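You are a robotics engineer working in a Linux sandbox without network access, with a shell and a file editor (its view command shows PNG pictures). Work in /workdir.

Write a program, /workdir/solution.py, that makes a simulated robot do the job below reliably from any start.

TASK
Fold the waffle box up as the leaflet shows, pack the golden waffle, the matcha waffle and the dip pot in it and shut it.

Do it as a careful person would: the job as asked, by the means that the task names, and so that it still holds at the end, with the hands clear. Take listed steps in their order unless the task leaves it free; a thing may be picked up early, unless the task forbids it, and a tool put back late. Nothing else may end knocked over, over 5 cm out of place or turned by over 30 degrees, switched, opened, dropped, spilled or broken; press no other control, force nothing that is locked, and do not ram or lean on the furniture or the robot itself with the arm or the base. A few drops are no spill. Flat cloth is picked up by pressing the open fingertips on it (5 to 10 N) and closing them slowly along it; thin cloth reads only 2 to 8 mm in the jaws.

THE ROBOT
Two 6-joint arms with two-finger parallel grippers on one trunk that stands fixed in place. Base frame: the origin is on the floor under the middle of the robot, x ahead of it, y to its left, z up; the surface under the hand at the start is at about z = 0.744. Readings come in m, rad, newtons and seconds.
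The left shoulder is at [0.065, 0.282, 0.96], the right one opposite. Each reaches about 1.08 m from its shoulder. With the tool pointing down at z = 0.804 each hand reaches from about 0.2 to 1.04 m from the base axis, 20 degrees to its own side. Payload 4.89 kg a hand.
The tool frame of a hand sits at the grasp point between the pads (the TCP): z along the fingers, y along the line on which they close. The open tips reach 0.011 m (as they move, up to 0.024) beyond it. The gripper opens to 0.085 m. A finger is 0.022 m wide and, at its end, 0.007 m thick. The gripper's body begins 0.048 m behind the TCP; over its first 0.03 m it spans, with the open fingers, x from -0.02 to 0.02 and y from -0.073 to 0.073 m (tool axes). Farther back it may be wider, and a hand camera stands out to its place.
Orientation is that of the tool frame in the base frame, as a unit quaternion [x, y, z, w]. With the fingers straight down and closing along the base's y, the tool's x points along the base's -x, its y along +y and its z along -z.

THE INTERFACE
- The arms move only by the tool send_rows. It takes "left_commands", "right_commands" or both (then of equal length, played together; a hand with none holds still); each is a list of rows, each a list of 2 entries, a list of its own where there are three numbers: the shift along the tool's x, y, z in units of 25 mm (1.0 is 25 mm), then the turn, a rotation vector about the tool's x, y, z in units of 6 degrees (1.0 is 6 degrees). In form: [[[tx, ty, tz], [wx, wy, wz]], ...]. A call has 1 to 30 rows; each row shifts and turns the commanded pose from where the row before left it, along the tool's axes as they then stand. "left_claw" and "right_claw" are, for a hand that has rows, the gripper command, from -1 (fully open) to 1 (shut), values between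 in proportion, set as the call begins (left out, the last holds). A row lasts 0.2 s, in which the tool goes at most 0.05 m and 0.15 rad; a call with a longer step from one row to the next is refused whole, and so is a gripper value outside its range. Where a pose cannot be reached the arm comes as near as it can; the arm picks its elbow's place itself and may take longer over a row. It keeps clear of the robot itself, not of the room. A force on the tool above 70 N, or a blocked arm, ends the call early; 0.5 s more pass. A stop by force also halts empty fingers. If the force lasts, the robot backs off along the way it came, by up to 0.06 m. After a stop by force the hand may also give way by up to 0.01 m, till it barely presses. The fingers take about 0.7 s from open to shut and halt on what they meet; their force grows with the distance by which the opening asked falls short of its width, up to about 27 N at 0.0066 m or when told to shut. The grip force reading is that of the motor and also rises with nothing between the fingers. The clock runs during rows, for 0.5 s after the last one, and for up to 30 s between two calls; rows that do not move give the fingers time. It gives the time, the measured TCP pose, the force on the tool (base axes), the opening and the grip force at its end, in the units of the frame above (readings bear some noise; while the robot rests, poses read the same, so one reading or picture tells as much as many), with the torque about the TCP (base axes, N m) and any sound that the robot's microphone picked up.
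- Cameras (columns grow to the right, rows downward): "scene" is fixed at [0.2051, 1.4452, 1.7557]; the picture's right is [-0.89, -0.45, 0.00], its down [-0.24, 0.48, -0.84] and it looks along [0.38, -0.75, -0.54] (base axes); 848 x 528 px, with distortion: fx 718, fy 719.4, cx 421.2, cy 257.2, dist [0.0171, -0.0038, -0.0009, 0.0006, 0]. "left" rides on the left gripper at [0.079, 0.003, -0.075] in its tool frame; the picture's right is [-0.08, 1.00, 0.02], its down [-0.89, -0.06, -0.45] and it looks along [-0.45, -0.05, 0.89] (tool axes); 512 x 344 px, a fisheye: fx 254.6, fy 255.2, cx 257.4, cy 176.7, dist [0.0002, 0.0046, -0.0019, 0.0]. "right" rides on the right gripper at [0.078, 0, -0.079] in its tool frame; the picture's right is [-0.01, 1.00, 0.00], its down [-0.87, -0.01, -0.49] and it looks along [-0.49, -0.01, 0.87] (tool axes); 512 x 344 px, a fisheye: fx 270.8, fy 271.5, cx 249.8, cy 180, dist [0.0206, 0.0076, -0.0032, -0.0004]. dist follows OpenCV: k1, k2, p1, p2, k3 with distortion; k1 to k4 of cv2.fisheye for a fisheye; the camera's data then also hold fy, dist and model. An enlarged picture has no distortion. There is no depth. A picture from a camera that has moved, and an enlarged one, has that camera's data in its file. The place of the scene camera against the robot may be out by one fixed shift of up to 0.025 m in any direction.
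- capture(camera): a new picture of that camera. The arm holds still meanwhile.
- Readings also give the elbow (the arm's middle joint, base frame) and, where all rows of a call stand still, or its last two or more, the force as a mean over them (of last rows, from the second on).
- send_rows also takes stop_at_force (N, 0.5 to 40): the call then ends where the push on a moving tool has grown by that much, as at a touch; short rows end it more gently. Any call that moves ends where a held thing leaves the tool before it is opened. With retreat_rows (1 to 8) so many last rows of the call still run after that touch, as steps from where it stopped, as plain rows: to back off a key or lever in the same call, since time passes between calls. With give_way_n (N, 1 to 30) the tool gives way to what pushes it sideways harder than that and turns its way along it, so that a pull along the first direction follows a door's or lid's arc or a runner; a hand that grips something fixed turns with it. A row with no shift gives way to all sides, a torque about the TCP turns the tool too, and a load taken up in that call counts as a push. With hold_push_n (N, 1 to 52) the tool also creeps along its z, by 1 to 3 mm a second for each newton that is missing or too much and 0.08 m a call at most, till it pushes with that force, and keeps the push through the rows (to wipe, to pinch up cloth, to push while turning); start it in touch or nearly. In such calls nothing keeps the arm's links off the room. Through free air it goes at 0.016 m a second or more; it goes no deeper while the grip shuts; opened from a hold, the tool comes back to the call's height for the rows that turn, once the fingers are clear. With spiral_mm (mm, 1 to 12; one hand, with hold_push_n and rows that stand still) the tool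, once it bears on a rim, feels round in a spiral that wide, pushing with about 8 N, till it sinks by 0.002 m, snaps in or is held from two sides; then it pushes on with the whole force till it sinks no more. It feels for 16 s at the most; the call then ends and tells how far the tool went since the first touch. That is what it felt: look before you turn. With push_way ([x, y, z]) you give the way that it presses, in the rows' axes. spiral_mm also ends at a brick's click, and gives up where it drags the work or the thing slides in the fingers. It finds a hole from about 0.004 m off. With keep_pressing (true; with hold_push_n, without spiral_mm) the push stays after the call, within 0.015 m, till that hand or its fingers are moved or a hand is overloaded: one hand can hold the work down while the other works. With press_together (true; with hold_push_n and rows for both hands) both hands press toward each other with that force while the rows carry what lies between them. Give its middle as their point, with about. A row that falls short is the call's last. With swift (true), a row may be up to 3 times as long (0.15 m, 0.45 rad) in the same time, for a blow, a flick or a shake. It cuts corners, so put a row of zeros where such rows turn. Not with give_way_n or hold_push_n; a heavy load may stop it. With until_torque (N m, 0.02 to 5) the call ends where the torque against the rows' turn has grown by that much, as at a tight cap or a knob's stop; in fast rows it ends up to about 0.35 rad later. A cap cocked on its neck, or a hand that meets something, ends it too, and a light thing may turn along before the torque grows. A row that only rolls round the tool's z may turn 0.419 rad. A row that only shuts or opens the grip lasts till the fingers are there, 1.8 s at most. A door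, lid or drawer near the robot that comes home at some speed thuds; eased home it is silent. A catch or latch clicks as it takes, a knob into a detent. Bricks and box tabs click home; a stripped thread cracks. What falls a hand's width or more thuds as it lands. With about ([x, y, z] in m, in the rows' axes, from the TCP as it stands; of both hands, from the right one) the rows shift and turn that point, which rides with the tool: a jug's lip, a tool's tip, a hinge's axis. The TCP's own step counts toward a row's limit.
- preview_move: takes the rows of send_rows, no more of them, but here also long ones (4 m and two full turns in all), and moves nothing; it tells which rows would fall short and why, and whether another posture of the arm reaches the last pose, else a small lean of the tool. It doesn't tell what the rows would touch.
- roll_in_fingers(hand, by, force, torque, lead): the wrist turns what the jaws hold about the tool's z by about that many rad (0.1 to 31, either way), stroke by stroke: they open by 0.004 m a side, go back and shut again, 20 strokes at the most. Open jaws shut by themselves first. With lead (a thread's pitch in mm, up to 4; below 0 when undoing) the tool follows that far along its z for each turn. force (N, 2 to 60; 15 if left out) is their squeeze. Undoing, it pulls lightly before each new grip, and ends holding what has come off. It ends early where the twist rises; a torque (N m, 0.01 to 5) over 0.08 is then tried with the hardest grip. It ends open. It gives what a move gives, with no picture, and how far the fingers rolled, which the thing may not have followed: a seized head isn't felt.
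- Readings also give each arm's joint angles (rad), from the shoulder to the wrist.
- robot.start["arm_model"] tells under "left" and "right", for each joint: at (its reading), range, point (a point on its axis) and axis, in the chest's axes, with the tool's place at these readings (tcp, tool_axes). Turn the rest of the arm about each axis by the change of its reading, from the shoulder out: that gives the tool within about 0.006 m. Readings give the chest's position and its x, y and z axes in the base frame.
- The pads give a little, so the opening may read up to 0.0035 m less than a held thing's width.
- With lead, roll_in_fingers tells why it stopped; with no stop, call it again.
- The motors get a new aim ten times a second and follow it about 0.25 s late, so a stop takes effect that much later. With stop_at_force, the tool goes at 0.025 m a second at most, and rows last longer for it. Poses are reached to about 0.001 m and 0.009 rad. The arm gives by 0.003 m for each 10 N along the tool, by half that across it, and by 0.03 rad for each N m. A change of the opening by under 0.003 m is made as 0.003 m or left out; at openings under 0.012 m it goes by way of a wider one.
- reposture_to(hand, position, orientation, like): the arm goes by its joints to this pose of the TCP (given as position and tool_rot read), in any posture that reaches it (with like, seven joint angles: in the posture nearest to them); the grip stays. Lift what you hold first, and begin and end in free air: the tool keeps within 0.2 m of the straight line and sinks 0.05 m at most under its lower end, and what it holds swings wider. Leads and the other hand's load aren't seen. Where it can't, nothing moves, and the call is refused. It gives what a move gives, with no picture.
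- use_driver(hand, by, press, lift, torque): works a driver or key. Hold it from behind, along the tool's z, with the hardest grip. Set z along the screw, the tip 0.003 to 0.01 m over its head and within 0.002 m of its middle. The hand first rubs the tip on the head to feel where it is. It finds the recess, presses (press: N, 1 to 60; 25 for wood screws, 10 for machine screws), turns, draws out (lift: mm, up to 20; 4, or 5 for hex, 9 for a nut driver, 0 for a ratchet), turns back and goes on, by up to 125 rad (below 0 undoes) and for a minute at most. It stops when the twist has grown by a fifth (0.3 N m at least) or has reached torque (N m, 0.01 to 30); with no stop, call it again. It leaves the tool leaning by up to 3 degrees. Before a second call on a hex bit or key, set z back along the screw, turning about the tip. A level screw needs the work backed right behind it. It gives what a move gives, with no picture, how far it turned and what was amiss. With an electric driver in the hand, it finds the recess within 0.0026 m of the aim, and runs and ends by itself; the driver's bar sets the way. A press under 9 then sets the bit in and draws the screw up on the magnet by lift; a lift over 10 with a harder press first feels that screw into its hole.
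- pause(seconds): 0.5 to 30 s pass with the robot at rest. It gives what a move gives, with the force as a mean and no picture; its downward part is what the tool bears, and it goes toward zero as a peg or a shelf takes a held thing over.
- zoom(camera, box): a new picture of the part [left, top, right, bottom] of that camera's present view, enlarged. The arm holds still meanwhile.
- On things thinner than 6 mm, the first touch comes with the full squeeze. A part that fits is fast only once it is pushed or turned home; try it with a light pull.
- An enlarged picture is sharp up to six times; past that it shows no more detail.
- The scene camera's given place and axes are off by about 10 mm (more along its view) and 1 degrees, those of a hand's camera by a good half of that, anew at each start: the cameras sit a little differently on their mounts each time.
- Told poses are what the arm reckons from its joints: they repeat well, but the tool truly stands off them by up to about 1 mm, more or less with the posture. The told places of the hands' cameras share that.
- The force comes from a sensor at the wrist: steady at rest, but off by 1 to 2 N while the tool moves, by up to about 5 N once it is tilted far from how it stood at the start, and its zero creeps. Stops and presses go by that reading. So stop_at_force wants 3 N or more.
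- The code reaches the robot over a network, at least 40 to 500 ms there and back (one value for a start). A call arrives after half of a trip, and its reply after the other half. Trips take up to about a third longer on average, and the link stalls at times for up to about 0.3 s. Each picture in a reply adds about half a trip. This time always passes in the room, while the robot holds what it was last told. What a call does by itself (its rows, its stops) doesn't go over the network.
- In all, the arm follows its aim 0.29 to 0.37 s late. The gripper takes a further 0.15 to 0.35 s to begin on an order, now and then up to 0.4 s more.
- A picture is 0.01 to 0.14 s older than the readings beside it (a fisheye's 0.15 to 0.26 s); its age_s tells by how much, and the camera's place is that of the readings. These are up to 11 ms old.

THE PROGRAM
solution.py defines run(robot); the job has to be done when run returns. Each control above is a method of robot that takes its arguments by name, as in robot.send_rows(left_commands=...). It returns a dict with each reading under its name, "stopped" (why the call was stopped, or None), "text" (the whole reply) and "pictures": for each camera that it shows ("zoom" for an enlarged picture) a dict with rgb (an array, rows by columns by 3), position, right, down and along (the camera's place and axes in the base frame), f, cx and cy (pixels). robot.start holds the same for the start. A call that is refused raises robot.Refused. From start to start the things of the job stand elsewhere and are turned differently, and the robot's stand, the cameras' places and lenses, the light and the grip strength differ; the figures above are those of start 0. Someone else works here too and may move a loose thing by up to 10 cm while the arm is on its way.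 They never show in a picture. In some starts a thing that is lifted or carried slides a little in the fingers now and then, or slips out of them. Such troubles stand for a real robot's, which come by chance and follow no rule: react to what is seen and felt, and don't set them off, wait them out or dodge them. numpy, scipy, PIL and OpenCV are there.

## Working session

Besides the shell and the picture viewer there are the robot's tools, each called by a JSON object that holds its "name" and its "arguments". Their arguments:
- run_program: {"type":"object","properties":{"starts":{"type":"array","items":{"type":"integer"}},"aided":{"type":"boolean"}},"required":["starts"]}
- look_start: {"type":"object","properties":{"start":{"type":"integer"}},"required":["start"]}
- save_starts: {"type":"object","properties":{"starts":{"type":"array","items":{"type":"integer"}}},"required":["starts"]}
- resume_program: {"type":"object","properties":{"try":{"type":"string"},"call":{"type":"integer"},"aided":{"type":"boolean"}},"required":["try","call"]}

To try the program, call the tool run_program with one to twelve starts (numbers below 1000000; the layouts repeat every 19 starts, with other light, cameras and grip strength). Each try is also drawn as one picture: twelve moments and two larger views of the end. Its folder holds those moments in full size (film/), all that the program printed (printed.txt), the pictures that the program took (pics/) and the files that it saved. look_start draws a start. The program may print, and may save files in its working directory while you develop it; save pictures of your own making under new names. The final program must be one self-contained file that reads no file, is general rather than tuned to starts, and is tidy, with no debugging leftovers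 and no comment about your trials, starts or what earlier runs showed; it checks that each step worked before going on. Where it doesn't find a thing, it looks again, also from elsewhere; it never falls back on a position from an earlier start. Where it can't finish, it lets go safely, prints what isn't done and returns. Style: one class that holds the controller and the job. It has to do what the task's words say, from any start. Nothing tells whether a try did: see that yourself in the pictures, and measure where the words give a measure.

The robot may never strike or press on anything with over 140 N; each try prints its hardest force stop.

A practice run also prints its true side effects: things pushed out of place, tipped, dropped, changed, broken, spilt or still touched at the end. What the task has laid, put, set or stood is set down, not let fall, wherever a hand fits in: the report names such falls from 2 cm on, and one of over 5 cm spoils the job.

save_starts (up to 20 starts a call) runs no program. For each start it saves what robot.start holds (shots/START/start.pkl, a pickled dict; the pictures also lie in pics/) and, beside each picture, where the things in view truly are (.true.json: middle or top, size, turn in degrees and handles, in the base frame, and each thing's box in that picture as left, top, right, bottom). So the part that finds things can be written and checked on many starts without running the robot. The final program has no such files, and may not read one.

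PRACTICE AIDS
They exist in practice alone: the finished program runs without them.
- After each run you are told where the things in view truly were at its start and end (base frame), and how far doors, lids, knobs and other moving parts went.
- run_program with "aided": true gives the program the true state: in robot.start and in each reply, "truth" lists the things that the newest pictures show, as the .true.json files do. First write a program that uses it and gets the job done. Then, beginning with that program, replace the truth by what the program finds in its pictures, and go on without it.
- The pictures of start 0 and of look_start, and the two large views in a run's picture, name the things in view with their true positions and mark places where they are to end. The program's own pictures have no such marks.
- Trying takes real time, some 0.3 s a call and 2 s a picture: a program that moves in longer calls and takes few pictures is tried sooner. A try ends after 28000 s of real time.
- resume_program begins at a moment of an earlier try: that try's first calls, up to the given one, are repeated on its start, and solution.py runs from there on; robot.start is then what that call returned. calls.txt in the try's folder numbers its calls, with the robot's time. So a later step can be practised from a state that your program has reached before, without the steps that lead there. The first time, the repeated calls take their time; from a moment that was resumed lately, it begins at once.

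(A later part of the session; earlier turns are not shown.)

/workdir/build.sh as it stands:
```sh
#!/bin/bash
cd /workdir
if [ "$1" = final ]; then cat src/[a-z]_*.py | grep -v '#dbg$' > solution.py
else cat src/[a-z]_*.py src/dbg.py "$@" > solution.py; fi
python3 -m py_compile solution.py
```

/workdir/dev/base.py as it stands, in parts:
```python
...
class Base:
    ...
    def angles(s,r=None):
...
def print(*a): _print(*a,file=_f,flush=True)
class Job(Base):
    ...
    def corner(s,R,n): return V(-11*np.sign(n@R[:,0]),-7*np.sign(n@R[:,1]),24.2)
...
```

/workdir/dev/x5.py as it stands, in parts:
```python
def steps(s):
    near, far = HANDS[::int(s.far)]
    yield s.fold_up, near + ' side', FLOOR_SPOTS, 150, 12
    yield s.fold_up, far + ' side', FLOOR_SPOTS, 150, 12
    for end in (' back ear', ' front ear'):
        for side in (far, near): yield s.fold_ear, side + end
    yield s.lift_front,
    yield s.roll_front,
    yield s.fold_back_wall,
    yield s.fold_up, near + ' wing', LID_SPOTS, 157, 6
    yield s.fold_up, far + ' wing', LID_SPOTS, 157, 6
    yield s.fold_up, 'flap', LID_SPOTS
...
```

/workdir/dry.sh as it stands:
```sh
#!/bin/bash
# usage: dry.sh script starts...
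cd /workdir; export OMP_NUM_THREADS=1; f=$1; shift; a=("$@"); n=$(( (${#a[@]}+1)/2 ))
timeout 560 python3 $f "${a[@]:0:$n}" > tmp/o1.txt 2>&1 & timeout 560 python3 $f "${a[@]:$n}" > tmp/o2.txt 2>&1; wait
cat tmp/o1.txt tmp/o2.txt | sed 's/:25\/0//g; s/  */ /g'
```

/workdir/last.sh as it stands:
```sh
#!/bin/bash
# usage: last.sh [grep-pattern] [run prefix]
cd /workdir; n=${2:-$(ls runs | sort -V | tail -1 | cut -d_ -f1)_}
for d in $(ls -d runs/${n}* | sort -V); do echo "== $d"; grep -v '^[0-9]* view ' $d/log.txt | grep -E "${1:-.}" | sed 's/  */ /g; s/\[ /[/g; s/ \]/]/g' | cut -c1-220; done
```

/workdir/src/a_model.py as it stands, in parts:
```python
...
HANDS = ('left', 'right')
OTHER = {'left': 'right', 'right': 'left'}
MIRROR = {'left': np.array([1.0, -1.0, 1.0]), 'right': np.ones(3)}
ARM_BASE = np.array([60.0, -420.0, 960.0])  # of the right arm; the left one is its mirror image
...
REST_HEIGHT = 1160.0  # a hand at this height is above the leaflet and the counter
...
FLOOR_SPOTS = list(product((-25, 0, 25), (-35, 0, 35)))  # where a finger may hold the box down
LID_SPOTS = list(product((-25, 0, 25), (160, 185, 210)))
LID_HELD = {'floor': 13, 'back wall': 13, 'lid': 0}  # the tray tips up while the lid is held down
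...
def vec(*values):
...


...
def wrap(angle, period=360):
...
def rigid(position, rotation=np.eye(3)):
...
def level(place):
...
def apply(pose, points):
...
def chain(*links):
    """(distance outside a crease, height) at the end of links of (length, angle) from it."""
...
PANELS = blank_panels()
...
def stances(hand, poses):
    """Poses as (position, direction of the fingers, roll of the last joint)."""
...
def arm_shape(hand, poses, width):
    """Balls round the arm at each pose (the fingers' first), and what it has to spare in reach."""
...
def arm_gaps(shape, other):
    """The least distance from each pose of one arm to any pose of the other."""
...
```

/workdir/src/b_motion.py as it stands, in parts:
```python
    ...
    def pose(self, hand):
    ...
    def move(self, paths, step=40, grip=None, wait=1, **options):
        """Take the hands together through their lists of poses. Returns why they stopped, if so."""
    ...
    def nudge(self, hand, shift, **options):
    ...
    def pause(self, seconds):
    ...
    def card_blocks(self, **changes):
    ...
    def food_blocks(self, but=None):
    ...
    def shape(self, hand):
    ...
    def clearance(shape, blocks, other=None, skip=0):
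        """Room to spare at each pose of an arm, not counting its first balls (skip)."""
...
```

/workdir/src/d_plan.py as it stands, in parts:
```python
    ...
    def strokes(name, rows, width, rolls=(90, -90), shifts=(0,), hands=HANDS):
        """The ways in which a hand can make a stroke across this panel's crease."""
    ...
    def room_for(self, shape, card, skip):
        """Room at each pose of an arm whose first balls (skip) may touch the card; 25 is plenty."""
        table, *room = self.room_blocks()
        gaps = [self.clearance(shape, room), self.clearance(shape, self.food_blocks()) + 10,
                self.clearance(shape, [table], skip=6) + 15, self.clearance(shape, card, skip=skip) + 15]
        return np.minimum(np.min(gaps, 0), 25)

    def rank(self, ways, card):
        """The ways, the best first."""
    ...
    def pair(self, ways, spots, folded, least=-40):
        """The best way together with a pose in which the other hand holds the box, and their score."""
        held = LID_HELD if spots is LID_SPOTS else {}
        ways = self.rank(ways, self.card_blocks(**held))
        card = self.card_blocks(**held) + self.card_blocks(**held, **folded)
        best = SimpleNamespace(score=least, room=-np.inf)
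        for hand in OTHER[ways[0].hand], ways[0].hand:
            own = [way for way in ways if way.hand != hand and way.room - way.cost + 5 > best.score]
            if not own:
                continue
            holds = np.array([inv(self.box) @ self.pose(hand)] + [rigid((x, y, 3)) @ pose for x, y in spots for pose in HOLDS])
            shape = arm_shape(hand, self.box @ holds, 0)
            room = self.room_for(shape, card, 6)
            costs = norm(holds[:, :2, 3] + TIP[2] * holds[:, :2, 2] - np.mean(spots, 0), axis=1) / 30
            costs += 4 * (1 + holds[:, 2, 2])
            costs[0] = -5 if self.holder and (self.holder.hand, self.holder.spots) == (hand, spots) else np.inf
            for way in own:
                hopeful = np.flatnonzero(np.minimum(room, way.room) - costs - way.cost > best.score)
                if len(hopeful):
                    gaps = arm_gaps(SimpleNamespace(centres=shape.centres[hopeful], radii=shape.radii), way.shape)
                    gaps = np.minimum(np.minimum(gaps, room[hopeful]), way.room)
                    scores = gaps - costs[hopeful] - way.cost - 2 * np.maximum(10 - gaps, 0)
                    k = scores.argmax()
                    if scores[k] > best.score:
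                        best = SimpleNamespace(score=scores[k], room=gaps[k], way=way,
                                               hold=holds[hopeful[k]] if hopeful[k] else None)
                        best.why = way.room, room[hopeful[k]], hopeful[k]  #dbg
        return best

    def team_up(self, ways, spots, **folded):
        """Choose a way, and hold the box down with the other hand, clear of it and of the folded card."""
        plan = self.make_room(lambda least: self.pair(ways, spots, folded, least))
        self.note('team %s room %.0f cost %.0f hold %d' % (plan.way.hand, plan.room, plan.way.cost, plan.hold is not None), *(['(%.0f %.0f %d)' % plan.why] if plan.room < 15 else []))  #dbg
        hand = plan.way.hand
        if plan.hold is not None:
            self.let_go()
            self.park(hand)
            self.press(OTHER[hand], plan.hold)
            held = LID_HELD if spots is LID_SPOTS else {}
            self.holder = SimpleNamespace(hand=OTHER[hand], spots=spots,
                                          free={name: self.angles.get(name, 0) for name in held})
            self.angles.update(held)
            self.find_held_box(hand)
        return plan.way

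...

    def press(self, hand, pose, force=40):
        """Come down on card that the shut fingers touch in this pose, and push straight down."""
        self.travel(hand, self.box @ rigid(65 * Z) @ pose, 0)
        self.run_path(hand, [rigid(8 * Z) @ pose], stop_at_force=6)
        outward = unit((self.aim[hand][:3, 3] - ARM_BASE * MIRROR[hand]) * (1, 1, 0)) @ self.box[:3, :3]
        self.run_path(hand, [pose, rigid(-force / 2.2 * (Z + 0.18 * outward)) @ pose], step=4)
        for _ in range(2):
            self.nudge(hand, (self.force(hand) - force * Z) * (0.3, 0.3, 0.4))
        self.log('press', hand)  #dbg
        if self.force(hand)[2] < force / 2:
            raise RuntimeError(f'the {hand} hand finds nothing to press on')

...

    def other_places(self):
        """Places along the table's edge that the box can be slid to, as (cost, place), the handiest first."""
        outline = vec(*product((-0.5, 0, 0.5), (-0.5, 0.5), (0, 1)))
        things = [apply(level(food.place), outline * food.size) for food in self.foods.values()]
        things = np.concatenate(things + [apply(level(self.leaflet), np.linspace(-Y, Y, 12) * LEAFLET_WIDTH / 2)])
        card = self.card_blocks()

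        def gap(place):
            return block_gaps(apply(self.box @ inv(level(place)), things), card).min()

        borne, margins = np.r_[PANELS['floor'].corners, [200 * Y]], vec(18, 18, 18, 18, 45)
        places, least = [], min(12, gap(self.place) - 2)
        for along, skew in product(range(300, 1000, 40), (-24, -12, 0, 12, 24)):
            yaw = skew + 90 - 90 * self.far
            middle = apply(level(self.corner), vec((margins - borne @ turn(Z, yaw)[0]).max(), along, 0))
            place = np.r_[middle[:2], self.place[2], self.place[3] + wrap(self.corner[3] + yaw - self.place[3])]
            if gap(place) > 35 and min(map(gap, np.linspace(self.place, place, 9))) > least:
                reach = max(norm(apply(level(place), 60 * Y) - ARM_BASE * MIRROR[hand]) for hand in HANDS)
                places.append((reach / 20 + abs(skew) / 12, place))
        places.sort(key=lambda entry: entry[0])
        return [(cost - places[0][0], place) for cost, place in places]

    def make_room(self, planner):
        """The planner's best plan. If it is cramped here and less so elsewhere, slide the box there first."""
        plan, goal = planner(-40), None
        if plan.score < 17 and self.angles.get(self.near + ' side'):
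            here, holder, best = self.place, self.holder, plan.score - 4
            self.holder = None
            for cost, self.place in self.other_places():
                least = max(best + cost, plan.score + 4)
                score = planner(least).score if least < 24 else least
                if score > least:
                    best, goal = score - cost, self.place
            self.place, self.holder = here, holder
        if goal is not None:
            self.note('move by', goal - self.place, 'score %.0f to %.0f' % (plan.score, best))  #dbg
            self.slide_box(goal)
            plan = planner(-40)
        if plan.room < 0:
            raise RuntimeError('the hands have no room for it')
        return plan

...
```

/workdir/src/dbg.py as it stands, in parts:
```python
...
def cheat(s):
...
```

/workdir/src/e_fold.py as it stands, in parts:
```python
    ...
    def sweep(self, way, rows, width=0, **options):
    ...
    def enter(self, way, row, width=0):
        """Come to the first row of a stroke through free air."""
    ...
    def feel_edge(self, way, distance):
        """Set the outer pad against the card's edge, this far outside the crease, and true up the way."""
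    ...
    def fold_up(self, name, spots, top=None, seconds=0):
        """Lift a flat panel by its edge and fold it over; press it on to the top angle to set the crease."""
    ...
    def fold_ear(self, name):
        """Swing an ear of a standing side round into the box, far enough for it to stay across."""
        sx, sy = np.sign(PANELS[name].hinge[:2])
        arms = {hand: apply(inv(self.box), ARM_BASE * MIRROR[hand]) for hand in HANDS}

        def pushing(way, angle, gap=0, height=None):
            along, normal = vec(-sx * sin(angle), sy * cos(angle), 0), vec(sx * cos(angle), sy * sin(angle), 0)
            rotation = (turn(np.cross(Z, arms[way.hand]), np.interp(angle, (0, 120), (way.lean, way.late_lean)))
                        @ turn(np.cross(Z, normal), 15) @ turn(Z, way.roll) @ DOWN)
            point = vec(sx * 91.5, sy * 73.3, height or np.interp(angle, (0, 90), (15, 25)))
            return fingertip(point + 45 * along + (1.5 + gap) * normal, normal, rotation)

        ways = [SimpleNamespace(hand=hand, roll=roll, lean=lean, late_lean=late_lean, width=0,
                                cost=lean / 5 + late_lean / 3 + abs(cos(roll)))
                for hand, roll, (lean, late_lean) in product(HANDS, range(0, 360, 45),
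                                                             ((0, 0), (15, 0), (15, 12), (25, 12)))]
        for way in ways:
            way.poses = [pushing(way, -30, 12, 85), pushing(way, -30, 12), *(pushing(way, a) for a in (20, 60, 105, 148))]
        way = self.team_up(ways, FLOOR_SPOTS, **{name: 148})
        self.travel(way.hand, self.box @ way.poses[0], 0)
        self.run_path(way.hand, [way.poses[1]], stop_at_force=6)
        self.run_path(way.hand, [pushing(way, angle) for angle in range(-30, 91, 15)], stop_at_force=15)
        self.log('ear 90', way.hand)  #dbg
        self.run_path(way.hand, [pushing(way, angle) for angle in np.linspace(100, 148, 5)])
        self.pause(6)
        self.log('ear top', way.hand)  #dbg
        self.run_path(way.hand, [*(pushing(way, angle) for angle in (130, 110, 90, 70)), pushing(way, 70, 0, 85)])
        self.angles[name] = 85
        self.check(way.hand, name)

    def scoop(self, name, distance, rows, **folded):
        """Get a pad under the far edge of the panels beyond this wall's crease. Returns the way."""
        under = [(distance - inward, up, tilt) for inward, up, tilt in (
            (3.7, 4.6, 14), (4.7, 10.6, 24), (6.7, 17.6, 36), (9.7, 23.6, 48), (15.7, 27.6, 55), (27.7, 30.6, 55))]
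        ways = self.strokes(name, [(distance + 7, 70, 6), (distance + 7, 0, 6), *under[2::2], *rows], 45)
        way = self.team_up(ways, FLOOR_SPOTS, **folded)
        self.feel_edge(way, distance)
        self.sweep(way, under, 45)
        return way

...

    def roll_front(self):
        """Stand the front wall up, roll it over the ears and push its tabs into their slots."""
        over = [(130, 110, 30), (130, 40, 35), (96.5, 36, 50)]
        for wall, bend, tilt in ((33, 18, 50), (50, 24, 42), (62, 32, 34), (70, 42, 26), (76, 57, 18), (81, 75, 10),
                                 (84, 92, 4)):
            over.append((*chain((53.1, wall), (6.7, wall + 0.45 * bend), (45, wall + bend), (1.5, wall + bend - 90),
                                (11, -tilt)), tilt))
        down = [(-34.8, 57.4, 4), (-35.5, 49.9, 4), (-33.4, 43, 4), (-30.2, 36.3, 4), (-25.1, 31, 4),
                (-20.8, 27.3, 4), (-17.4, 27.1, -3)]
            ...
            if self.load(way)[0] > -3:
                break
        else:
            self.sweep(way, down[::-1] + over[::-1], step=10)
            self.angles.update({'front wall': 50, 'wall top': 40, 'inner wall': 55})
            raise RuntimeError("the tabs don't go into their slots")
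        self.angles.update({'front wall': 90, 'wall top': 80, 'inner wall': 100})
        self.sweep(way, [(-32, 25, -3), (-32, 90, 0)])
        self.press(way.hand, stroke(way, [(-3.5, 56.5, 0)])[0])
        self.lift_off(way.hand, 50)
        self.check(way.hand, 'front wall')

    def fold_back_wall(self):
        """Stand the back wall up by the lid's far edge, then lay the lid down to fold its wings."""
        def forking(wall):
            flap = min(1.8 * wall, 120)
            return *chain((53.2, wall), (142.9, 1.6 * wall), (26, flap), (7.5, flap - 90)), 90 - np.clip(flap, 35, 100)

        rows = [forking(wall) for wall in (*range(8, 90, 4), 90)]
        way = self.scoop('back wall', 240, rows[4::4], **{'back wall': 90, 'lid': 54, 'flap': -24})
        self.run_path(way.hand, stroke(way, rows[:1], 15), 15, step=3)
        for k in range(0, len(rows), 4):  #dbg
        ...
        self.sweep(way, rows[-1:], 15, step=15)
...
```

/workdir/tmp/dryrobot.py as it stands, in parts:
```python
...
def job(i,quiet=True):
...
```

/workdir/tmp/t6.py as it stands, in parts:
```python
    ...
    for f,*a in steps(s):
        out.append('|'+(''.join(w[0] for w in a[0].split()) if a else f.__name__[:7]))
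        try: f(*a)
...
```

```bash
cd /workdir && python3 - <<'E'
p='/workdir/src/d_plan.py'; t=open(p).read()
t=t.replace("""        gaps = [self.clearance(shape, room), self.clearance(shape, self.food_blocks()) + 10,
                self.clearance(shape, [table], skip=6) + 15, self.clearance(shape, card, skip=skip) + 15]
""","""        gaps = [self.clearance(shape, room), 2 * self.clearance(shape, self.food_blocks()),
                3 * self.clearance(shape, [table], skip=6), 3 * self.clearance(shape, card, skip=skip)]
""")
t=t.replace('''    def other_places(self):
        """Places along the table's edge that the box can be slid to, as (cost, place), the handiest first."""
''','''    def awkwardness(self, place):
        """Grows as a place of the box lies far from an arm, askew to the table or near the counter."""
        reach = max(norm(apply(level(place), 60 * Y) - ARM_BASE * MIRROR[hand]) for hand in HANDS)
        along = apply(inv(level(self.corner)) @ level(place), 65 * Y)[1]
        return reach / 15 + abs(wrap(place[3] - self.corner[3], 180)) / 10 + max(0, 720 - along) / 25

    def other_places(self):
        """Places along the table's edge that the box can be slid to, the handiest first."""
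''')
a=t.index("                reach = max(norm(apply(level(place), 60"); b=t.index("        if goal is not None:")
t=t[:a]+'''                places.append(place)
        return sorted(places, key=self.awkwardness)

    def make_room(self, planner):
        """The planner's best plan. If it is cramped here and less so elsewhere, slide the box there first."""
        plan, goal = planner(-40), None
        if self.angles.get(self.near + ' side'):
            here, holder, best = self.place, self.holder, plan.score - self.awkwardness(self.place) + 7
            self.holder = None
            for self.place in self.other_places():
                least = max(best + self.awkwardness(self.place), min(plan.score, 18))
                score = planner(least).score if least < 24 else least
                if score > least:
                    best, goal = score - self.awkwardness(self.place), self.place
            self.place, self.holder = here, holder
'''+t[b:]
t=t.replace("'score %.0f to %.0f' % (plan.score, best)","'from %.0f' % plan.score")
open(p,'w').write(t)
p='/workdir/src/e_fold.py'; t=open(p).read()
a=t.index("    def scoop"); b=t.index("    def roll_front"); c=t.index("    def fold_back_wall")
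t=t[:a]+'''    def break_wall(self, names, top, rest):
        """Scoop up the far edge of a wall and the two panels on it, so far that a finger gets under them."""
        first, second, third = (norm(PANELS[name].corners[2, 1] - PANELS[name].hinge[1]) for name in names)
        edge = first + second + third

        def bearing(share):
            a, b, c = np.cumsum(top) * share
            return *chain((first, a), (second, b), (third - 21, c), (1.5, c - 90)), 55

        under = [(edge - inward, up, tilt) for inward, up, tilt in (
            (3.7, 4.6, 14), (4.7, 10.6, 24), (6.7, 17.6, 36), (9.7, 23.6, 48), (15.7, 27.6, 55), (27.7, 30.6, 55))]
        arc = [bearing(share) for share in np.linspace(0.3, 1, 8)]
        away = [(edge + 11, arc[0][1], 40), (edge + 11, arc[0][1] + 60, 30)]
        ways = self.strokes(names[0], [(edge + 7, 70, 6), (edge + 7, 0, 6), *under[2::2], *arc[1::3], *away], 45)
        way = self.team_up(ways, FLOOR_SPOTS, **dict(zip(names, top)))
        self.feel_edge(way, edge)
        self.sweep(way, under, 45)
        self.sweep(way, arc, 45, step=20)
        self.sweep(way, arc[::-1] + away, 45, step=20)
        self.angles.update(zip(names, rest))
        self.check(way.hand, names[0])

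'''+t[b:c]+'''    def raise_back_wall(self):
        """Push the back wall upright from under the lid."""
        length = 143 if self.angles.get('flap', 0) > 30 else 187
        entry = [(length + 70, 150, 30), (length + 70, 25, 40)]
        rows = [(*chain((53.2, wall), (min(along, length - 18), wall + lid), (1.5, wall + lid - 90), (11, -50)), 50)
                for wall, lid, along in ((8, 0, 187), (32, 14, 165), (45, 19, 120), (58, 20, 75), (72, 15, 35), (92, 13, 20))]
        ways = self.strokes('back wall', entry + rows, 0, rolls=(0, 180))
        way = self.team_up(ways, FLOOR_SPOTS, **{'back wall': 92, 'lid': 15})
        self.enter(way, entry[0])
        self.sweep(way, entry[1:] + rows[:3], step=20)
        self.sweep(way, rows[3:], step=15)
        self.sweep(way, rows[:0:-1] + [(length + 60, 130, 40)], step=20)
        self.angles.update({'back wall': 48, 'lid': 7})
        self.check(way.hand, 'back wall')

    def lay_lid(self):
        """Lay the lid back on the table, where its wings and flap can be folded."""
        rows = [(*chain((120, angle), (1.5, angle + 90), (11, 180)), 0) for angle in range(70, -1, -7)]
        way = self.team_up(self.strokes('back wall', rows[::5], 0, rolls=(0, 90, 180, 270)), FLOOR_SPOTS)
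        self.enter(way, rows[0])
        self.sweep(way, rows[1:])
        self.pause(10)
        self.sweep(way, rows[:3:-1])
        self.angles.update({'back wall': 20, 'lid': 0})
        self.check(way.hand, 'back wall')
'''
open(p,'w').write(t)
p='/workdir/src/d_plan.py'; t=open(p).read()
t=t.replace("""        ways = self.rank(ways, self.card_blocks(**held))
        card = self.card_blocks(**held) + self.card_blocks(**held, **folded)
""","""        before, after = self.card_blocks(**held), self.card_blocks(**held, **folded)
        ways = self.rank(ways, [block for block, moved in zip(before, after) if (block[0] == moved[0]).all()])
""").replace("room = self.room_for(shape, card, 6)","room = self.room_for(shape, before + after, 6)")
open(p,'w').write(t)
p='/workdir/dev/x5.py'; t=open(p).read()
t=t.replace("yield s.lift_front,","yield s.break_wall, ('front wall', 'wall top', 'inner wall'), (72, 15, 15), (33, 3, 3)")
t=t.replace("yield s.fold_back_wall,","yield s.break_wall, ('back wall', 'lid', 'flap'), (55, 30, 8), (22, 7, 0)\n    yield s.raise_back_wall,\n    yield s.lay_lid,")
open(p,'w').write(t)
E
sed -i "s/if a else f.__name__\[:7\]/if a and isinstance(a[0],str) else f.__name__[:5]/" tmp/t6.py; ./build.sh dev/x5.py; ./dry.sh tmp/t6.py $(seq 0 18) | sed 's/slide L //g; s/move by/MOVE/g'
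```

```text
0 18s sim 780 |ls L* |rs MOVE [-28.7 -51. 0. 39. ] from 24 L* |rbe L* |lbe L |rfe L:20/3* |lfe R* |break R* |roll_ R* |break L* |raise L* |lay_l FAIL the hands have no:for it |lw L* |rw L* |f L*
1 19s sim 844 |rs L* |ls MOVE [-149.6 120.4 0. 12. ] from -40 L* |lbe L:23/4* |rbe R* |lfe L* |rfe L* |break L* |roll_ L* |break R:25/8* |raise MOVE [-0.7 40. 0. 0. ] from 10 R* |lay_l FAIL the hands have no:for it |rw R* travel L 17 lack 4.2 |lw R* travel L 31 lack 5.0 |f R:24/0
2 17s sim 763 |ls R* |rs MOVE [-81.7 18.5 0. 26. ] from 10 L* |rbe L* |lbe L |rfe L:25/3* |lfe R:25/1* |break R:25/4* |roll_ R:25/4* |break L* |raise L* |lay_l FAIL the hands have no:for it |lw L* |rw L* travel R 29 lack 3.8 |f L
3 18s sim 783 |ls L* |rs MOVE [-58.6 148.9 0. 16.5] from 24 R* |rbe L:25/9* |lbe L |rfe R:25/3* |lfe R* |break R* |roll_ R* |break L* |raise L* |lay_l FAIL the hands have no:for it |lw L* travel R 22 lack 3.0 |rw L* travel R 18 lack 3.3 |f L:24/0
4 20s sim 814 |rs L* |ls MOVE [-76.3 91.3 0. -4.5] from 15 L* |lbe L:23/3* |rbe R* |lfe L* |rfe L* |break L* |roll_ L* |break R:25/8* |raise MOVE [-0.3 40. 0. 0. ] from 12 R* |lay_l FAIL the hands have no:for it |rw R* travel L 29 lack 4.2 |lw R* travel L 31 lack 5.0 |f R:24/0
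5 18s sim 751 |ls L* |rs MOVE [-139.2 -30.4 0. -19.5] from 25 L* |rbe L* |lbe L |rfe L:25/3* |lfe R* |break R* |roll_ R:25/8* |break L* |raise L* |lay_l FAIL the hands have no:for it |lw L* travel R 16 lack 3.7 |rw L* travel R 21 lack 3.8 |f L:24/0
6 16s sim 791 |ls L* |rs MOVE [-34.6 -69.6 0. -0.5] from -17 R:25/4* |rbe L:25/9* |lbe L |rfe R:25/3* |lfe R* |break R* |roll_ R:17/0* |break L* |raise L* |lay_l FAIL the hands have no:for it |lw L* travel R 22 lack 3.3 |rw L* travel R 20 lack 4.3 |f L:24/0
7 39s sim 846 |ls L:22/0* |rs L* |rbe L* |lbe L* |rfe L* |lfe MOVE [-56.4 -14.1 0. -13.5] from -40 R:25/7* |break MOVE [-76.3 92.6 0. 0. ] from 10 L* |roll_ R:25/8* |break L* |raise L* |lay_l FAIL the hands have no:for it |lw MOVE [ 145.1 -139.6 0. 24. ] from -40 R* |rw L* travel R 23 lack 4.1 |f L
8 19s sim 838 |rs L* |ls MOVE [-47. -21.4 0. 23.5] from 7 L* |lbe L:20/3* |rbe R* |lfe L:25/3* |rfe L* |break L* |roll_ L* |break MOVE [ 23.2 0.6 0. -24. ] from 7 R* |raise R* |lay_l FAIL the hands have no:for it |rw R* travel L 24 lack 3.8 |lw R* travel L 30 lack 5.0 |f R
9 15s sim 755 |ls R* |rs L* |rbe L* |lbe L |rfe L* |lfe R:25/7* |break R* |roll_ R:23/4* |break L* |raise L* |lay_l FAIL the hands have no:for it |lw L:25/4* |rw L* |f L*
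10 20s sim 816 |rs L* |ls MOVE [-55. 30.6 0. -5.5] from 20 R* |lbe R* |rbe R |lfe MOVE [-22.7 5. 0. 24. ] from 14 L:25/3* |rfe L* |break L* |roll_ L* |break MOVE [ 22.7 -5. 0. -24. ] from 4 R* |raise R* |lay_l FAIL the hands have no:for it |rw R* travel L 15 lack 2.9 |lw R* travel L 25 lack 5.2 |f R
11 16s sim 781 |ls R* |rs L* |rbe MOVE [-90.6 -8.4 0. -1. ] from 21 L* |lbe L |rfe L:24/0* |lfe R* |break R:23/0* |roll_ R* |break L* |raise L* |lay_l FAIL the hands have no:for it |lw L* travel R 18 lack 4.3 |rw L* travel R 25 lack 4.8 |f L:24/0
12 19s sim 797 |rs L* |ls R* |lbe MOVE [-13.2 142.5 0. -12.5] from 21 R* |rbe R |lfe MOVE [-22.7 4.6 0. 24. ] from 13 L:25/4* |rfe L* |break L* |roll_ L* |break R* |raise R* |lay_l FAIL the hands have no:for it |rw R* travel L 23 lack 3.5 |lw R* travel L 21 lack 5.6 |f R
13 22s sim 878 |rs L* |ls MOVE [-51. 27.2 0. -12. ] from 14 R* |lbe R:25/3* |rbe R* |lfe MOVE [-7.5 83. 0. 24. ] from -40 L:25/10* |rfe L* |break L* |roll_ L* |break R* |raise R* |lay_l FAIL the hands have no:for it |rw R* travel L 23 lack 3.6 |lw R* travel L 28 lack 5.8 |f R
14 23s sim 818 |ls R* |rs L* |rbe L* |lbe L* |rfe L:25/3* |lfe MOVE [ -23.6 -115.4 0. -22.5] from 17 R* |break MOVE [-9.1 79.5 0. 0. ] from -8 R* |roll_ R* |break L* |raise L* |lay_l FAIL the hands have no:for it |lw L* travel R 16 lack 3.9 |rw L* travel R 21 lack 3.6 |f L:24/0
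15 18s sim 836 |rs L* |ls MOVE [-80.4 47.1 0. 35.5] from -23 L* |lbe L:19/1* |rbe R:25/7* |lfe L* |rfe L* |break L* |roll_ L* |break R:25/8* |raise MOVE [-7.3 39.3 0. 0. ] from 3 R* |lay_l FAIL the hands have no:for it |rw R* travel L 17 lack 3.7 |lw L* travel L 26 lack 2.9 |f R*
16 19s sim 782 |ls L* |rs MOVE [-50.7 72.4 0. 8. ] from 14 L* |rbe L* |lbe L |rfe L:25/3* |lfe R* |break R* |roll_ R:25/8* |break L* |raise L* |lay_l FAIL the hands have no:for it |lw L* travel R 16 lack 3.2 |rw L* travel R 18 lack 4.3 |f L:24/0
17 17s sim 810 |ls L:15/0* (25 15 62) |rs MOVE [-115.1 -36. 0. -21. ] from 18 L* |rbe L* |lbe L |rfe L:20/0* |lfe R:25/7* |break R:18/0* |roll_ R:24/4* |break L* |raise L* |lay_l FAIL the hands have no:for it |lw MOVE [ 31.1 -115.9 0. 0. ] from 14 L* |rw L* travel R 35 lack 4.5 |f L:24/0
18 48s sim 874 |ls L:7/4* (25 7 238) |rs MOVE [-220.6 44.7 0. -34.5] from -26 L* |rbe L* |lbe MOVE [ 98.2 -72.8 0. 24. ] from -40 L* |rfe L* |lfe FAIL the hands have no:for it |break MOVE [-98.2 72.8 0. -24. ] from -40 L* |roll_ MOVE [ 54. -59. 0. 0.] from 8 L:22/4* |break L* |raise L* |lay_l FAIL the hands have no:for it |lw MOVE [ 64.3 -49.6 0. -12. ] from -40 L:16/0* |rw MOVE [-37.3 20.1 0. 12. ] from 14 L* |f L*
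```

```bash
cd /workdir && python3 - <<'E'
p='/workdir/src/e_fold.py'; t=open(p).read()
t=t.replace("chain((120, angle), (1.5, angle + 90)","chain((140, angle), (1.5, angle + 90)")
t=t.replace("""        way = self.team_up(self.strokes('back wall', rows[::5], 0, rolls=(0, 90, 180, 270)), FLOOR_SPOTS)
""","""        ways = self.strokes('back wall', rows[::5], 0, rolls=(0, 90, -90))
        way = self.team_up(ways, FLOOR_SPOTS, **{'back wall': 0})
""")
t=t.replace("((0, 0), (15, 0), (15, 12), (25, 12))","((0, 0), (15, 0), (0, 12), (15, 12), (25, 12), (8, 24))")
open(p,'w').write(t)
p='/workdir/src/d_plan.py'; t=open(p).read()
t=t.replace("self.press(OTHER[hand], plan.hold)\n            held = LID_HELD if spots is LID_SPOTS else {}\n","held = LID_HELD if spots is LID_SPOTS else {}\n            self.press(OTHER[hand], plan.hold, 110 if held else 65)\n")
t=t.replace("def press(self, hand, pose, force=40):","def press(self, hand, pose, height, force=40):").replace("rigid(65 * Z) @ pose, 0)","rigid(height * Z) @ pose, 0)")
open(p,'w').write(t)
p='/workdir/src/e_fold.py'; t=open(p).read()
t=t.replace("[(-3.5, 56.5, 0)])[0])","[(-3.5, 56.5, 0)])[0], 30)")
open(p,'w').write(t)
E
./build.sh dev/x5.py; ./dry.sh tmp/t6.py 1 18 | sed 's/slide L //g; s/move by/MOVE/g'
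```

```text
1 16s sim 893 |rs L* |ls MOVE [-149.6 120.4 0. 12. ] from -40 L* |lbe L:23/4* |rbe R* |lfe L* |rfe L* |break L* |roll_ L* |break R:25/8* |raise MOVE [-0.7 40. 0. 0. ] from 10 R* |lay_l R* |rw R* |lw R* |f R:24/0
18 46s sim 923 |ls L:7/4* (25 7 238) |rs MOVE [-220.6 44.7 0. -34.5] from -26 L* |rbe L* |lbe MOVE [ 98.2 -72.8 0. 24. ] from -40 L* |rfe L* |lfe MOVE [-98.2 72.8 0. -24. ] from -14 R:25/10* |break L* |roll_ MOVE [ 54. -59. 0. 0.] from 8 L:22/4* |break L* |raise L* |lay_l L* |lw MOVE [ 71.2 -43.3 0. 24. ] from -40 L:16/0* |rw L* |f L:25/4
```

{"name": "run_program", "arguments": {"starts": [1,2], "aided": true}}

```text
start 1: the program ran to its end; ended at 89 s after 30 calls; force stops 0; side effects: waffle box is still touched; picture: runs/047_start1/film.png
truly, at the start (base frame, m): waffle box middle [0.839, 0.011, 0.742], turned 169.0 degrees; golden waffle middle [0.869, -0.385, 0.75], turned -44.0 degrees; waffle box inside top [0.839, 0.009, 0.744], turned 169.0 degrees; matcha waffle middle [0.648, -0.347, 0.75], turned 113.0 degrees; dip pot middle [0.958, -0.382, 0.753], turned 70.0 degrees; waffle box lid flap middle [0.782, -0.278, 0.742], turned to 0.0 degrees (shut 90.0, open 0.0); waffle box right lid wing middle [0.695, -0.169, 0.742], turned to 0.0 degrees (shut 90.0, open 0.0); waffle box right side middle [0.723, 0.034, 0.742], turned to -0.0 degrees (shut 90.0, open 0.0); waffle box lid middle [0.8, -0.186, 0.742], turned to 0.0 degrees (shut 90.0, open 0.0); waffle box right back ear middle [0.704, -0.067, 0.742], turned to 0.0 degrees (shut 90.0, open 0.0); waffle box right front ear middle [0.743, 0.134, 0.742], turned to -0.0 degrees (shut 90.0, open 0.0); waffle box left lid wing middle [0.905, -0.21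, 0.742], turned to 0.0 degrees (shut 90.0, open 0.0)
truly, at the end (base frame, m): waffle box middle [0.841, 0.01, 0.742], turned 168.0 degrees; waffle box inside top [0.84, 0.009, 0.744], turned 168.0 degrees; matcha waffle middle [0.648, -0.347, 0.75], turned 113.0 degrees; waffle box back wall middle [0.82, -0.091, 0.742], turned to 0.0 degrees (shut 90.0, open 0.0); waffle box left side middle [0.956, -0.014, 0.742], turned to 0.0 degrees (shut 90.0, open 0.0); waffle box front wall middle [0.862, 0.111, 0.742], turned to -0.0 degrees (shut 90.0, open 0.0); waffle box right side middle [0.725, 0.034, 0.742], turned to 0.1 degrees (shut 90.0, open 0.0); waffle box left back ear middle [0.935, -0.114, 0.742], turned to 0.0 degrees (shut 90.0, open 0.0); waffle box wall top middle [0.868, 0.141, 0.742], turned to -0.0 degrees (shut 90.0, open 0.0); waffle box right back ear middle [0.704, -0.066, 0.742], turned to 0.0 degrees (shut 90.0, open 0.0); waffle box left front ear middle [0.977, 0.086, 0.742], turned to -0.0 degrees (shut 90.0, open 0.0); waffle box right front ear middle [0.746, 0.135, 0.742], turned to 0.0 degrees (shut 90.0, open 0.0); waffle box inner wall middle [0.874, 0.169, 0.742], turned to -0.0 degrees (shut 90.0, open 0.0); waffle box lid middle [0.799, -0.187, 0.742], turned to -0.0 degrees (shut 90.0, open 0.0); waffle box right lid wing middle [0.694, -0.168, 0.742], turned to 0.0 degrees (shut 90.0, open 0.0); waffle box leaflet middle [1.114, -0.03, 0.873], turned -99.0 degrees
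truly, parts that move: waffle box lid flap turns from 90 (shut) to 0 (open) degrees: 0 at the start, 0 to 0 on the way, 0 at the end; waffle box right lid wing turns from 90 (shut) to 0 (open) degrees: 0 at the start, 0 to 0 on the way, 0 at the end; waffle box right side turns from 90 (shut) to 0 (open) degrees: -0 at the start, -0 to 13 on the way, 0.1 at the end; waffle box lid turns from 90 (shut) to 0 (open) degrees: 0 at the start, 0 to 0 on the way, -0 at the end; waffle box right back ear turns from 90 (shut) to 0 (open) degrees: 0 at the start, 0 to 0 on the way, 0 at the end; waffle box right front ear turns from 90 (shut) to 0 (open) degrees: -0 at the start, -0 to -0 on the way, 0 at the end; waffle box left lid wing turns from 90 (shut) to 0 (open) degrees: 0 at the start, 0 to 0 on the way, 0 at the end; waffle box back wall turns from 90 (shut) to 0 (open) degrees: -0 at the start, -0 to -0 on the way, 0 at the end

start 2: the program ran to its end; ended at 35 s after 11 calls; force stops 0; side effects: waffle box is still touched; picture: runs/047_start2/film.png
truly, at the start (base frame, m): waffle box middle [0.812, 0.155, 0.75], turned 7.0 degrees; golden waffle middle [1.043, 0.084, 0.758], turned -103.0 degrees; waffle box inside top [0.812, 0.157, 0.751], turned 7.0 degrees; matcha waffle middle [0.925, -0.134, 0.758], turned -170.0 degrees; dip pot middle [1.045, -0.147, 0.76], turned 116.0 degrees; waffle box left back ear middle [0.683, 0.243, 0.75], turned to 0.0 degrees (shut 90.0, open 0.0); waffle box left lid wing middle [0.681, 0.346, 0.75], turned to 0.0 degrees (shut 90.0, open 0.0); waffle box left side middle [0.695, 0.141, 0.75], turned to -0.0 degrees (shut 90.0, open 0.0); waffle box back wall middle [0.8, 0.258, 0.75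], turned to -0.0 degrees (shut 90.0, open 0.0); waffle box lid middle [0.788, 0.355, 0.75], turned to 0.0 degrees (shut 90.0, open 0.0); waffle box lid flap middle [0.777, 0.448, 0.75], turned to 0.0 degrees (shut 90.0, open 0.0); waffle box left front ear middle [0.707, 0.039, 0.75], turned to -0.0 degrees (shut 90.0, open 0.0); waffle box right lid wing middle [0.894, 0.371, 0.75], turned to 0.0 degrees (shut 90.0, open 0.0); waffle box right back ear middle [0.917, 0.271, 0.75], turned to 0.0 degrees (shut 90.0, open 0.0); waffle box front wall middle [0.824, 0.053, 0.75], turned to -0.0 degrees (shut 90.0, open 0.0); waffle box right side middle [0.929, 0.169, 0.75], turned to -0.0 degrees (shut 90.0, open 0.0)
truly, at the end (base frame, m): waffle box middle [0.812, 0.155, 0.75], turned 7.0 degrees; golden waffle middle [1.043, 0.084, 0.758], turned -103.0 degrees; waffle box inside top [0.812, 0.157, 0.751], turned 7.0 degrees; matcha waffle middle [0.925, -0.134, 0.758], turned -170.0 degrees; dip pot middle [1.045, -0.147, 0.76], turned 116.0 degrees; waffle box back wall middle [0.8, 0.258, 0.75], turned to 0.0 degrees (shut 90.0, open 0.0); waffle box right side middle [0.929, 0.169, 0.75], turned to 0.0 degrees (shut 90.0, open 0.0); waffle box front wall middle [0.824, 0.053, 0.75], turned to -0.0 degrees (shut 90.0, open 0.0); waffle box left side middle [0.695, 0.141, 0.75], turned to 0.0 degrees (shut 90.0, open 0.0); waffle box wall top middle [0.828, 0.023, 0.75], turned to -0.0 degrees (shut 90.0, open 0.0); waffle box right back ear middle [0.917, 0.271, 0.75], turned to 0.0 degrees (shut 90.0, open 0.0); waffle box left back ear middle [0.683, 0.243, 0.75], turned to 0.0 degrees (shut 90.0, open 0.0); waffle box right front ear middle [0.941, 0.067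, 0.75], turned to -0.0 degrees (shut 90.0, open 0.0); waffle box left front ear middle [0.707, 0.039, 0.75], turned to -0.0 degrees (shut 90.0, open 0.0); waffle box inner wall middle [0.831, -0.006, 0.75], turned to -0.0 degrees (shut 90.0, open 0.0); waffle box lid middle [0.788, 0.355, 0.75], turned to -0.0 degrees (shut 90.0, open 0.0)
truly, parts that move: waffle box left back ear turns from 90 (shut) to 0 (open) degrees: 0 at the start, 0 to 0 on the way, 0 at the end; waffle box left lid wing turns from 90 (shut) to 0 (open) degrees: 0 at the start, 0 to 0 on the way, 0 at the end; waffle box left side turns from 90 (shut) to 0 (open) degrees: -0 at the start, -0 to -0 on the way, 0 at the end; waffle box back wall turns from 90 (shut) to 0 (open) degrees: -0 at the start, -0 to -0 on the way, 0 at the end; waffle box lid turns from 90 (shut) to 0 (open) degrees: 0 at the start, 0 to 0 on the way, -0 at the end; waffle box lid flap turns from 90 (shut) to 0 (open) degrees: 0 at the start, 0 to 0 on the way, 0 at the end; waffle box left front ear turns from 90 (shut) to 0 (open) degrees: -0 at the start, -0 to -0 on the way, -0 at the end; waffle box right lid wing turns from 90 (shut) to 0 (open) degrees: 0 at the start, 0 to 0 on the way, 0 at the end
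```

```bash
cd /workdir && ./last.sh | grep -v '\^\^'
```

```text
== runs/047_start1
2 STEP fold_up ['right side']
2 team left room 25 cost 0 hold 1
22 press r at [-0.4 0.3 7.9] err [-4.1 -1.1 21.4] F [1.3 -1. 39.1] w0.0 true-est [0. -0.8 0.] yaw 0.0 t0
34 fit_box share 0.38 n 178 rms 1.91 [840.9 10.9 740.5 168.5] true-est [1.9 0.3 0.] yaw 0.5 t0
46 resync left [1.1 -0.2 1.3] 0.007
51 sw l [59.4 8.] F [0.2 0.2] 
54 sw l [51.7 0.6] F [10.5 7.1] 
56 sw l [49.2 12.9] F [9.7 -1.6] RS=13
59 sw l [-19.2 37.] F [0.4 -0.2] RS=0.1
62 sw l [52.4 74.3] F [0.2 -0.4] 
69 sw l [-33. 24.6] F [1. 0.2] 
71 pressed to 150.6
75 pressed to 150.6
83 pressed to 150.5
85 sw l [25.5 84.6] F [0.7 -0.2] 
89 fit_box share 0.48 n 80 rms 0.44 [845.7 10.2 740.5 167.4] true-est [4.6 1.2 0.] yaw 0.6 t0
89 CHECK right side 0.1 
89 Traceback (most recent call last):
 File "solution.py", line 1147, in run
 try: trial(s)
 File "solution.py", line 1202, in trial
 s.note('STEP', f.__name__, a[:1]); f(*a)
 File "solution.py", line 1005, in fold_up
 self.check(way.hand, name)
 File "solution.py", line 1173, in _check
 if abs(a[name] - s.angles[name]) > 20: raise RuntimeError('check failed')
RuntimeError: check failed
== runs/047_start2
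2 STEP fold_up ['left side']
2 team right room 25 cost 0 hold 1
23 press l at [-0.3 -0. 7.5] err [3.4 0.1 19.2] F [-0.3 0.5 38.3] w0.0 true-est [0. -0.8 0.] yaw 0.0 t0
35 >> ['right hand out of reach, approached as far as the arm can: row 6 (row 6: the arm would meet the other arm; short by 0.032 m and 0.105 rad)']
35 on.py", line 1147, in run
 try: trial(s)
 File "solution.py", line 1202, in trial
 s.note('STEP', f.__name__, a[:1]); f(*a)
 File "solution.py", line 982, in fold_up
 way = self.team_up(ways, spots, **{name: top or 120})
 File "solution.py", line 830, in team_up
 self.find_held_box(hand)
 File "solution.py", line 835, in find_held_box
 self.inspect(hand)
 File "solution.py", line 1169, in _inspect
 v = s.look(hand, s.card_points(), 250)
 File "solution.py", line 530, in look
 self.travel(hand, poses[max(scores, key=scores.get)], OPEN)
 File "solution.py", line 442, in travel
 raise RuntimeError(f'the {hand} arm stopped: {stopped}')
RuntimeError: the right arm stopped: out of reach
```

```bash
cd /workdir && tail -4 runs/047_start2/calls.txt | cut -c1-300; ls runs/047_start2 runs/047_start2/film; python3 - <<'E'
exec(open('/workdir/tmp/dryrobot.py').read())
J=WaffleBoxJob
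J.force=lambda s,h: 40*Z
J.trace=J.log=lambda *a:0
s=job(2)
old=J.route
def route(s,h,g,w):
    P,l=old(s,h,g,w); sh=arm_shape(h,P,w); o=s.shape(OTHER[h])
    print(h,len(P),l,arm_gaps(sh,o)); print(stances(h,P)[[0,-1]],stances(OTHER[h],s.pose(OTHER[h])[None]))
    k=arm_gaps(sh,o).argmin(); d=norm(sh.centres[k][:,None]-o.centres[0],axis=2)-sh.radii[:,None]-o.radii; print(np.unravel_index(d.argmin(),d.shape))
    return P,l
J.route=route
J.fit_box=lambda *a,**k: 1/0
s.move({hand: [rigid(Z * max(0, REST_HEIGHT - aim[2, 3])) @ aim] for hand, aim in s.aim.items()})
try: s.fold_up('left side',FLOOR_SPOTS,150,12)
except ZeroDivisionError: pass
E
```

```text
8 22.7 s send_rows
9 25.6 s send_rows
10 32.5 s send_rows
11 34.6 s send_rows
runs/047_start2:
calls.txt
film
film.png
log.txt
pics
printed.txt
solution.py
view001.pkl
view002.pkl

runs/047_start2/film:
00_0s.png
01_6s.png
02_6s.png
03_14s.png
04_14s.png
05_20s.png
06_20s.png
07_26s.png
08_26s.png
09_32s.png
10_32s.png
11_35s.png
right 12 -61.230854863800644 [307.1 342.  376.9 411.8 443.9 443.  440.6 436.2 430.2 424.6 421.1 421.1]
[[ 535.5 -166.7 1160.     0.     0.    -1.    13.6]
 [ 469.9 -511.6 1160.     0.     0.    -1.   -18.6]] [[ 621.7  282.6 1160.     0.     0.    -1.     0.3]]
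(np.int64(9), np.int64(6))
left 19 -50.413670669891516 [421.1 423.1 425.6 428.6 432.1 435.3 438.1 440.4 442.5 444.2 446.2 447.4 448.5 449.7 451.1 451.9 452.4 453.  453. ]
[[ 621.7  282.6 1160.     0.     0.    -1.     0.3]
 [ 816.7  166.1  843.    -0.2   -0.5   -0.9 -115.4]] [[ 469.9 -511.6 1160.     0.     0.    -1.   -18.6]]
(np.int64(47), np.int64(47))
right 23 -16.137206866007816 [454.4 453.2 451.1 449.2 447.8 447.  445.7 444.6 444.1 444.  419.2 378.  337.6 298.2 259.8 222.1 185.3 150.  116.3  85.2  57.9  31.1  31.1]
[[ 469.9 -511.6 1160.     0.     0.    -1.   -18.6]
 [ 809.9  136.1  931.3    0.1    0.4   -0.9 -145.7]] [[ 813.6  167.2  759.8   -0.2   -0.5   -0.9 -115.5]]
(np.int64(0), np.int64(21))
```

View /workdir/runs/047_start2/film.png

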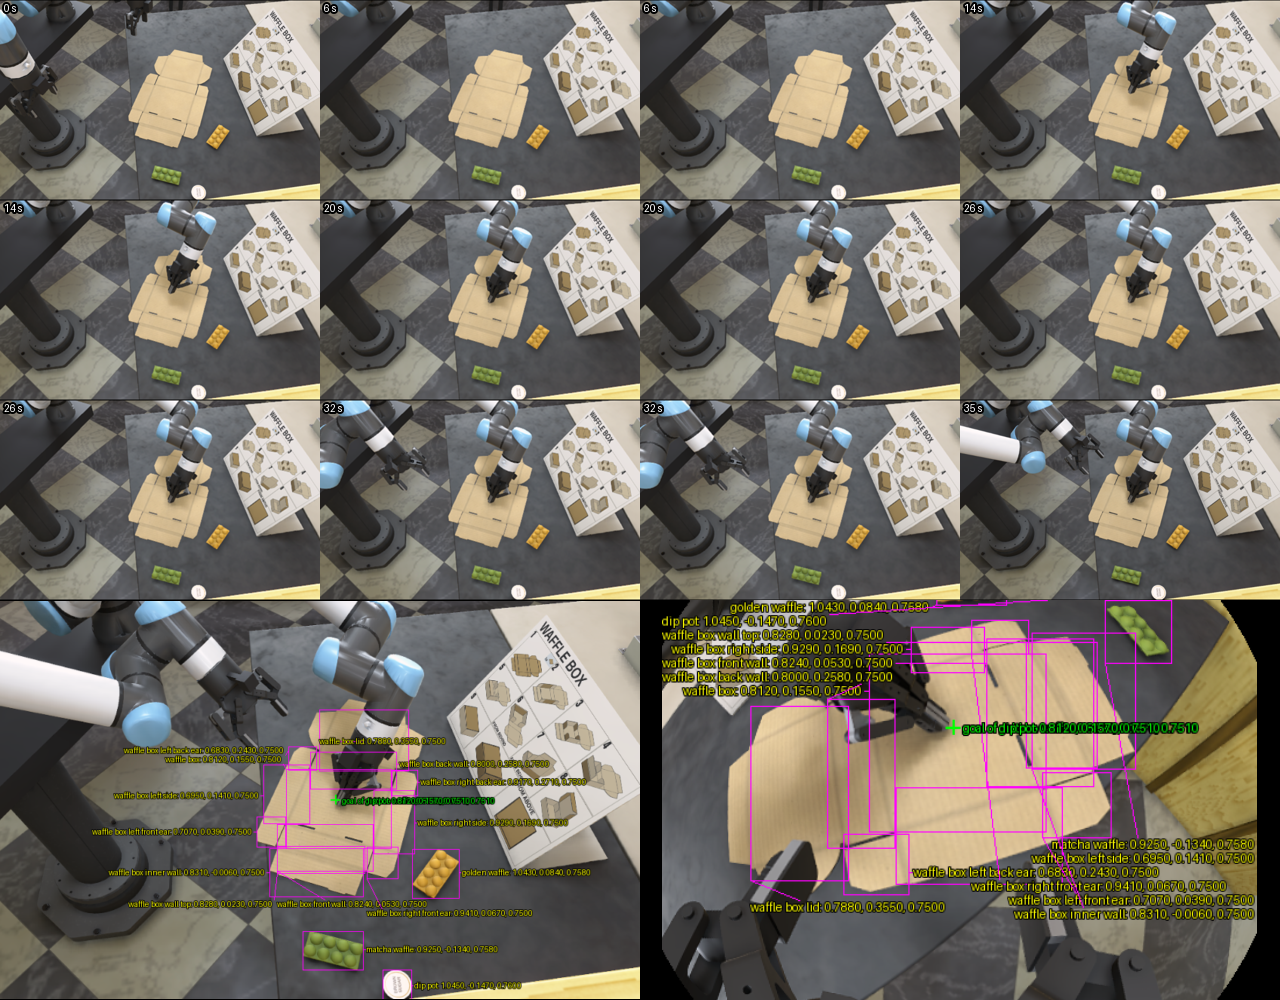

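```bash
cd /workdir && cat runs/047_start2/printed.txt | head -5; ls runs/047_start2/pics; python3 - <<'E'
exec(open('/workdir/tmp/dryrobot.py').read())
J=WaffleBoxJob
J.force=lambda s,h: 40*Z
J.trace=J.log=lambda *a:0
s=job(2); cheat(s)
old=J.route
def route(s,h,g,w):
    P,l=old(s,h,g,w); sh=arm_shape(h,P,w); o=s.shape(OTHER[h])
    print(h,len(P),l,arm_gaps(sh,o)[-9:]); print(stances(h,P)[[-1]],stances(OTHER[h],s.pose(OTHER[h])[None]))
    k=arm_gaps(sh,o).argmin(); d=norm(sh.centres[k][:,None]-o.centres[0],axis=2)-sh.radii[:,None]-o.radii; print(np.unravel_index(d.argmin(),d.shape))
    return P,l
J.route=route
oi=J.inspect
def ins(s,h):
    s.nudge(OTHER[h],vec(3.4,0,18.2)); oi(s,h)
J.inspect=ins
J.fit_box=lambda *a,**k: 1/0
s.move({hand: [rigid(Z * max(0, REST_HEIGHT - aim[2, 3])) @ aim] for hand, aim in s.aim.items()})
try: s.fold_up('left side',FLOOR_SPOTS,150,12)
except ZeroDivisionError: pass
s=job(2)
for h in HANDS:
    sh=s.shape(h); print(h,sh.centres[0,[20,24,25,29,30,35,36,46,47,54]],np.array(s.reply[h+'_elbow'])*1e3)
    for j in s.reply['arm_model'][h]['joints']: print(np.array(j['point'])*1e3+960*Z,np.array(j['axis']))
E
```

```text
000_left.json
000_left.png
000_right.json
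000_right.png
000_scene.json
000_scene.png
right 12 -61.24039747371343 [411.7 443.9 443.  440.6 436.3 430.2 424.7 421.1 421.1]
[[ 470.  -511.3 1160.     0.     0.    -1.   -18.6]] [[ 621.7  282.6 1160.     0.     0.    -1.     0.3]]
(np.int64(9), np.int64(6))
left 19 -50.413670669891516 [446.2 447.4 448.5 449.8 451.2 452.  452.5 453.1 453.1]
[[ 816.6  166.9  843.    -0.2   -0.5   -0.9 -115.5]] [[ 470.  -511.3 1160.     0.     0.    -1.   -18.6]]
(np.int64(47), np.int64(47))
right 24 -10.188008130643567 [221.2 186.2 152.2 116.6  83.9  56.1  36.1  25.2  25.2]
[[ 724.5  203.3  896.6    0.5    0.1   -0.9 -138.9]] [[ 816.9  168.4  778.    -0.2   -0.5   -0.9 -115.6]]
(np.int64(8), np.int64(29))
left [[ 621.7  282.6 1151.8]
 [ 621.7  282.6 1258.8]
 [ 631.7  282.5 1238.8]
 [ 511.7  283.3 1238.8]
 [ 521.7  283.2 1238.8]
 [ 522.7  445.2 1238.8]
 [ 522.5  410.2 1238.8]
 [ 154.6  412.4 1374.3]
 [ 153.9  281.4 1374.3]
 [  59.2  282.   960. ]] [ 155.   411.9 1374.2]Traceback (most recent call last):
  File "<stdin>", line 24, in <module>
KeyError: 'joints'
```

```bash
cd /workdir && cat > dev/x6.py <<'E'
def trial(s):
    a,b=s.shape('right'),s.shape('left')
    for h in HANDS: s.note(h,stances(h,s.pose(h)[None]).round(2).tolist(),np.degrees(s.reply[h+'_joint angles']),np.array(s.reply[h+'_elbow'])*1e3,s.shape(h).centres[0,46])
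    d=norm(a.centres[0][:,None]-b.centres[0],axis=2)-a.radii[:,None]-b.radii
    for k in np.argsort(d.ravel())[:8]:
        i,j=np.unravel_index(k,d.shape); s.note(i,j,'%.0f'%d[i,j],a.centres[0,i],b.centres[0,j])
    R=s.pose('right')[:3,:3]
    for v in (X,-X,Y,-Y,Z,-Z):
        r=s.robot.preview_move(right_commands=[[(v@R*.2).tolist(),[0,0,0]]]*12)
        s.note(v,r['text'][:130])
E
./build.sh dev/x6.py
```

```text
(no output)
```

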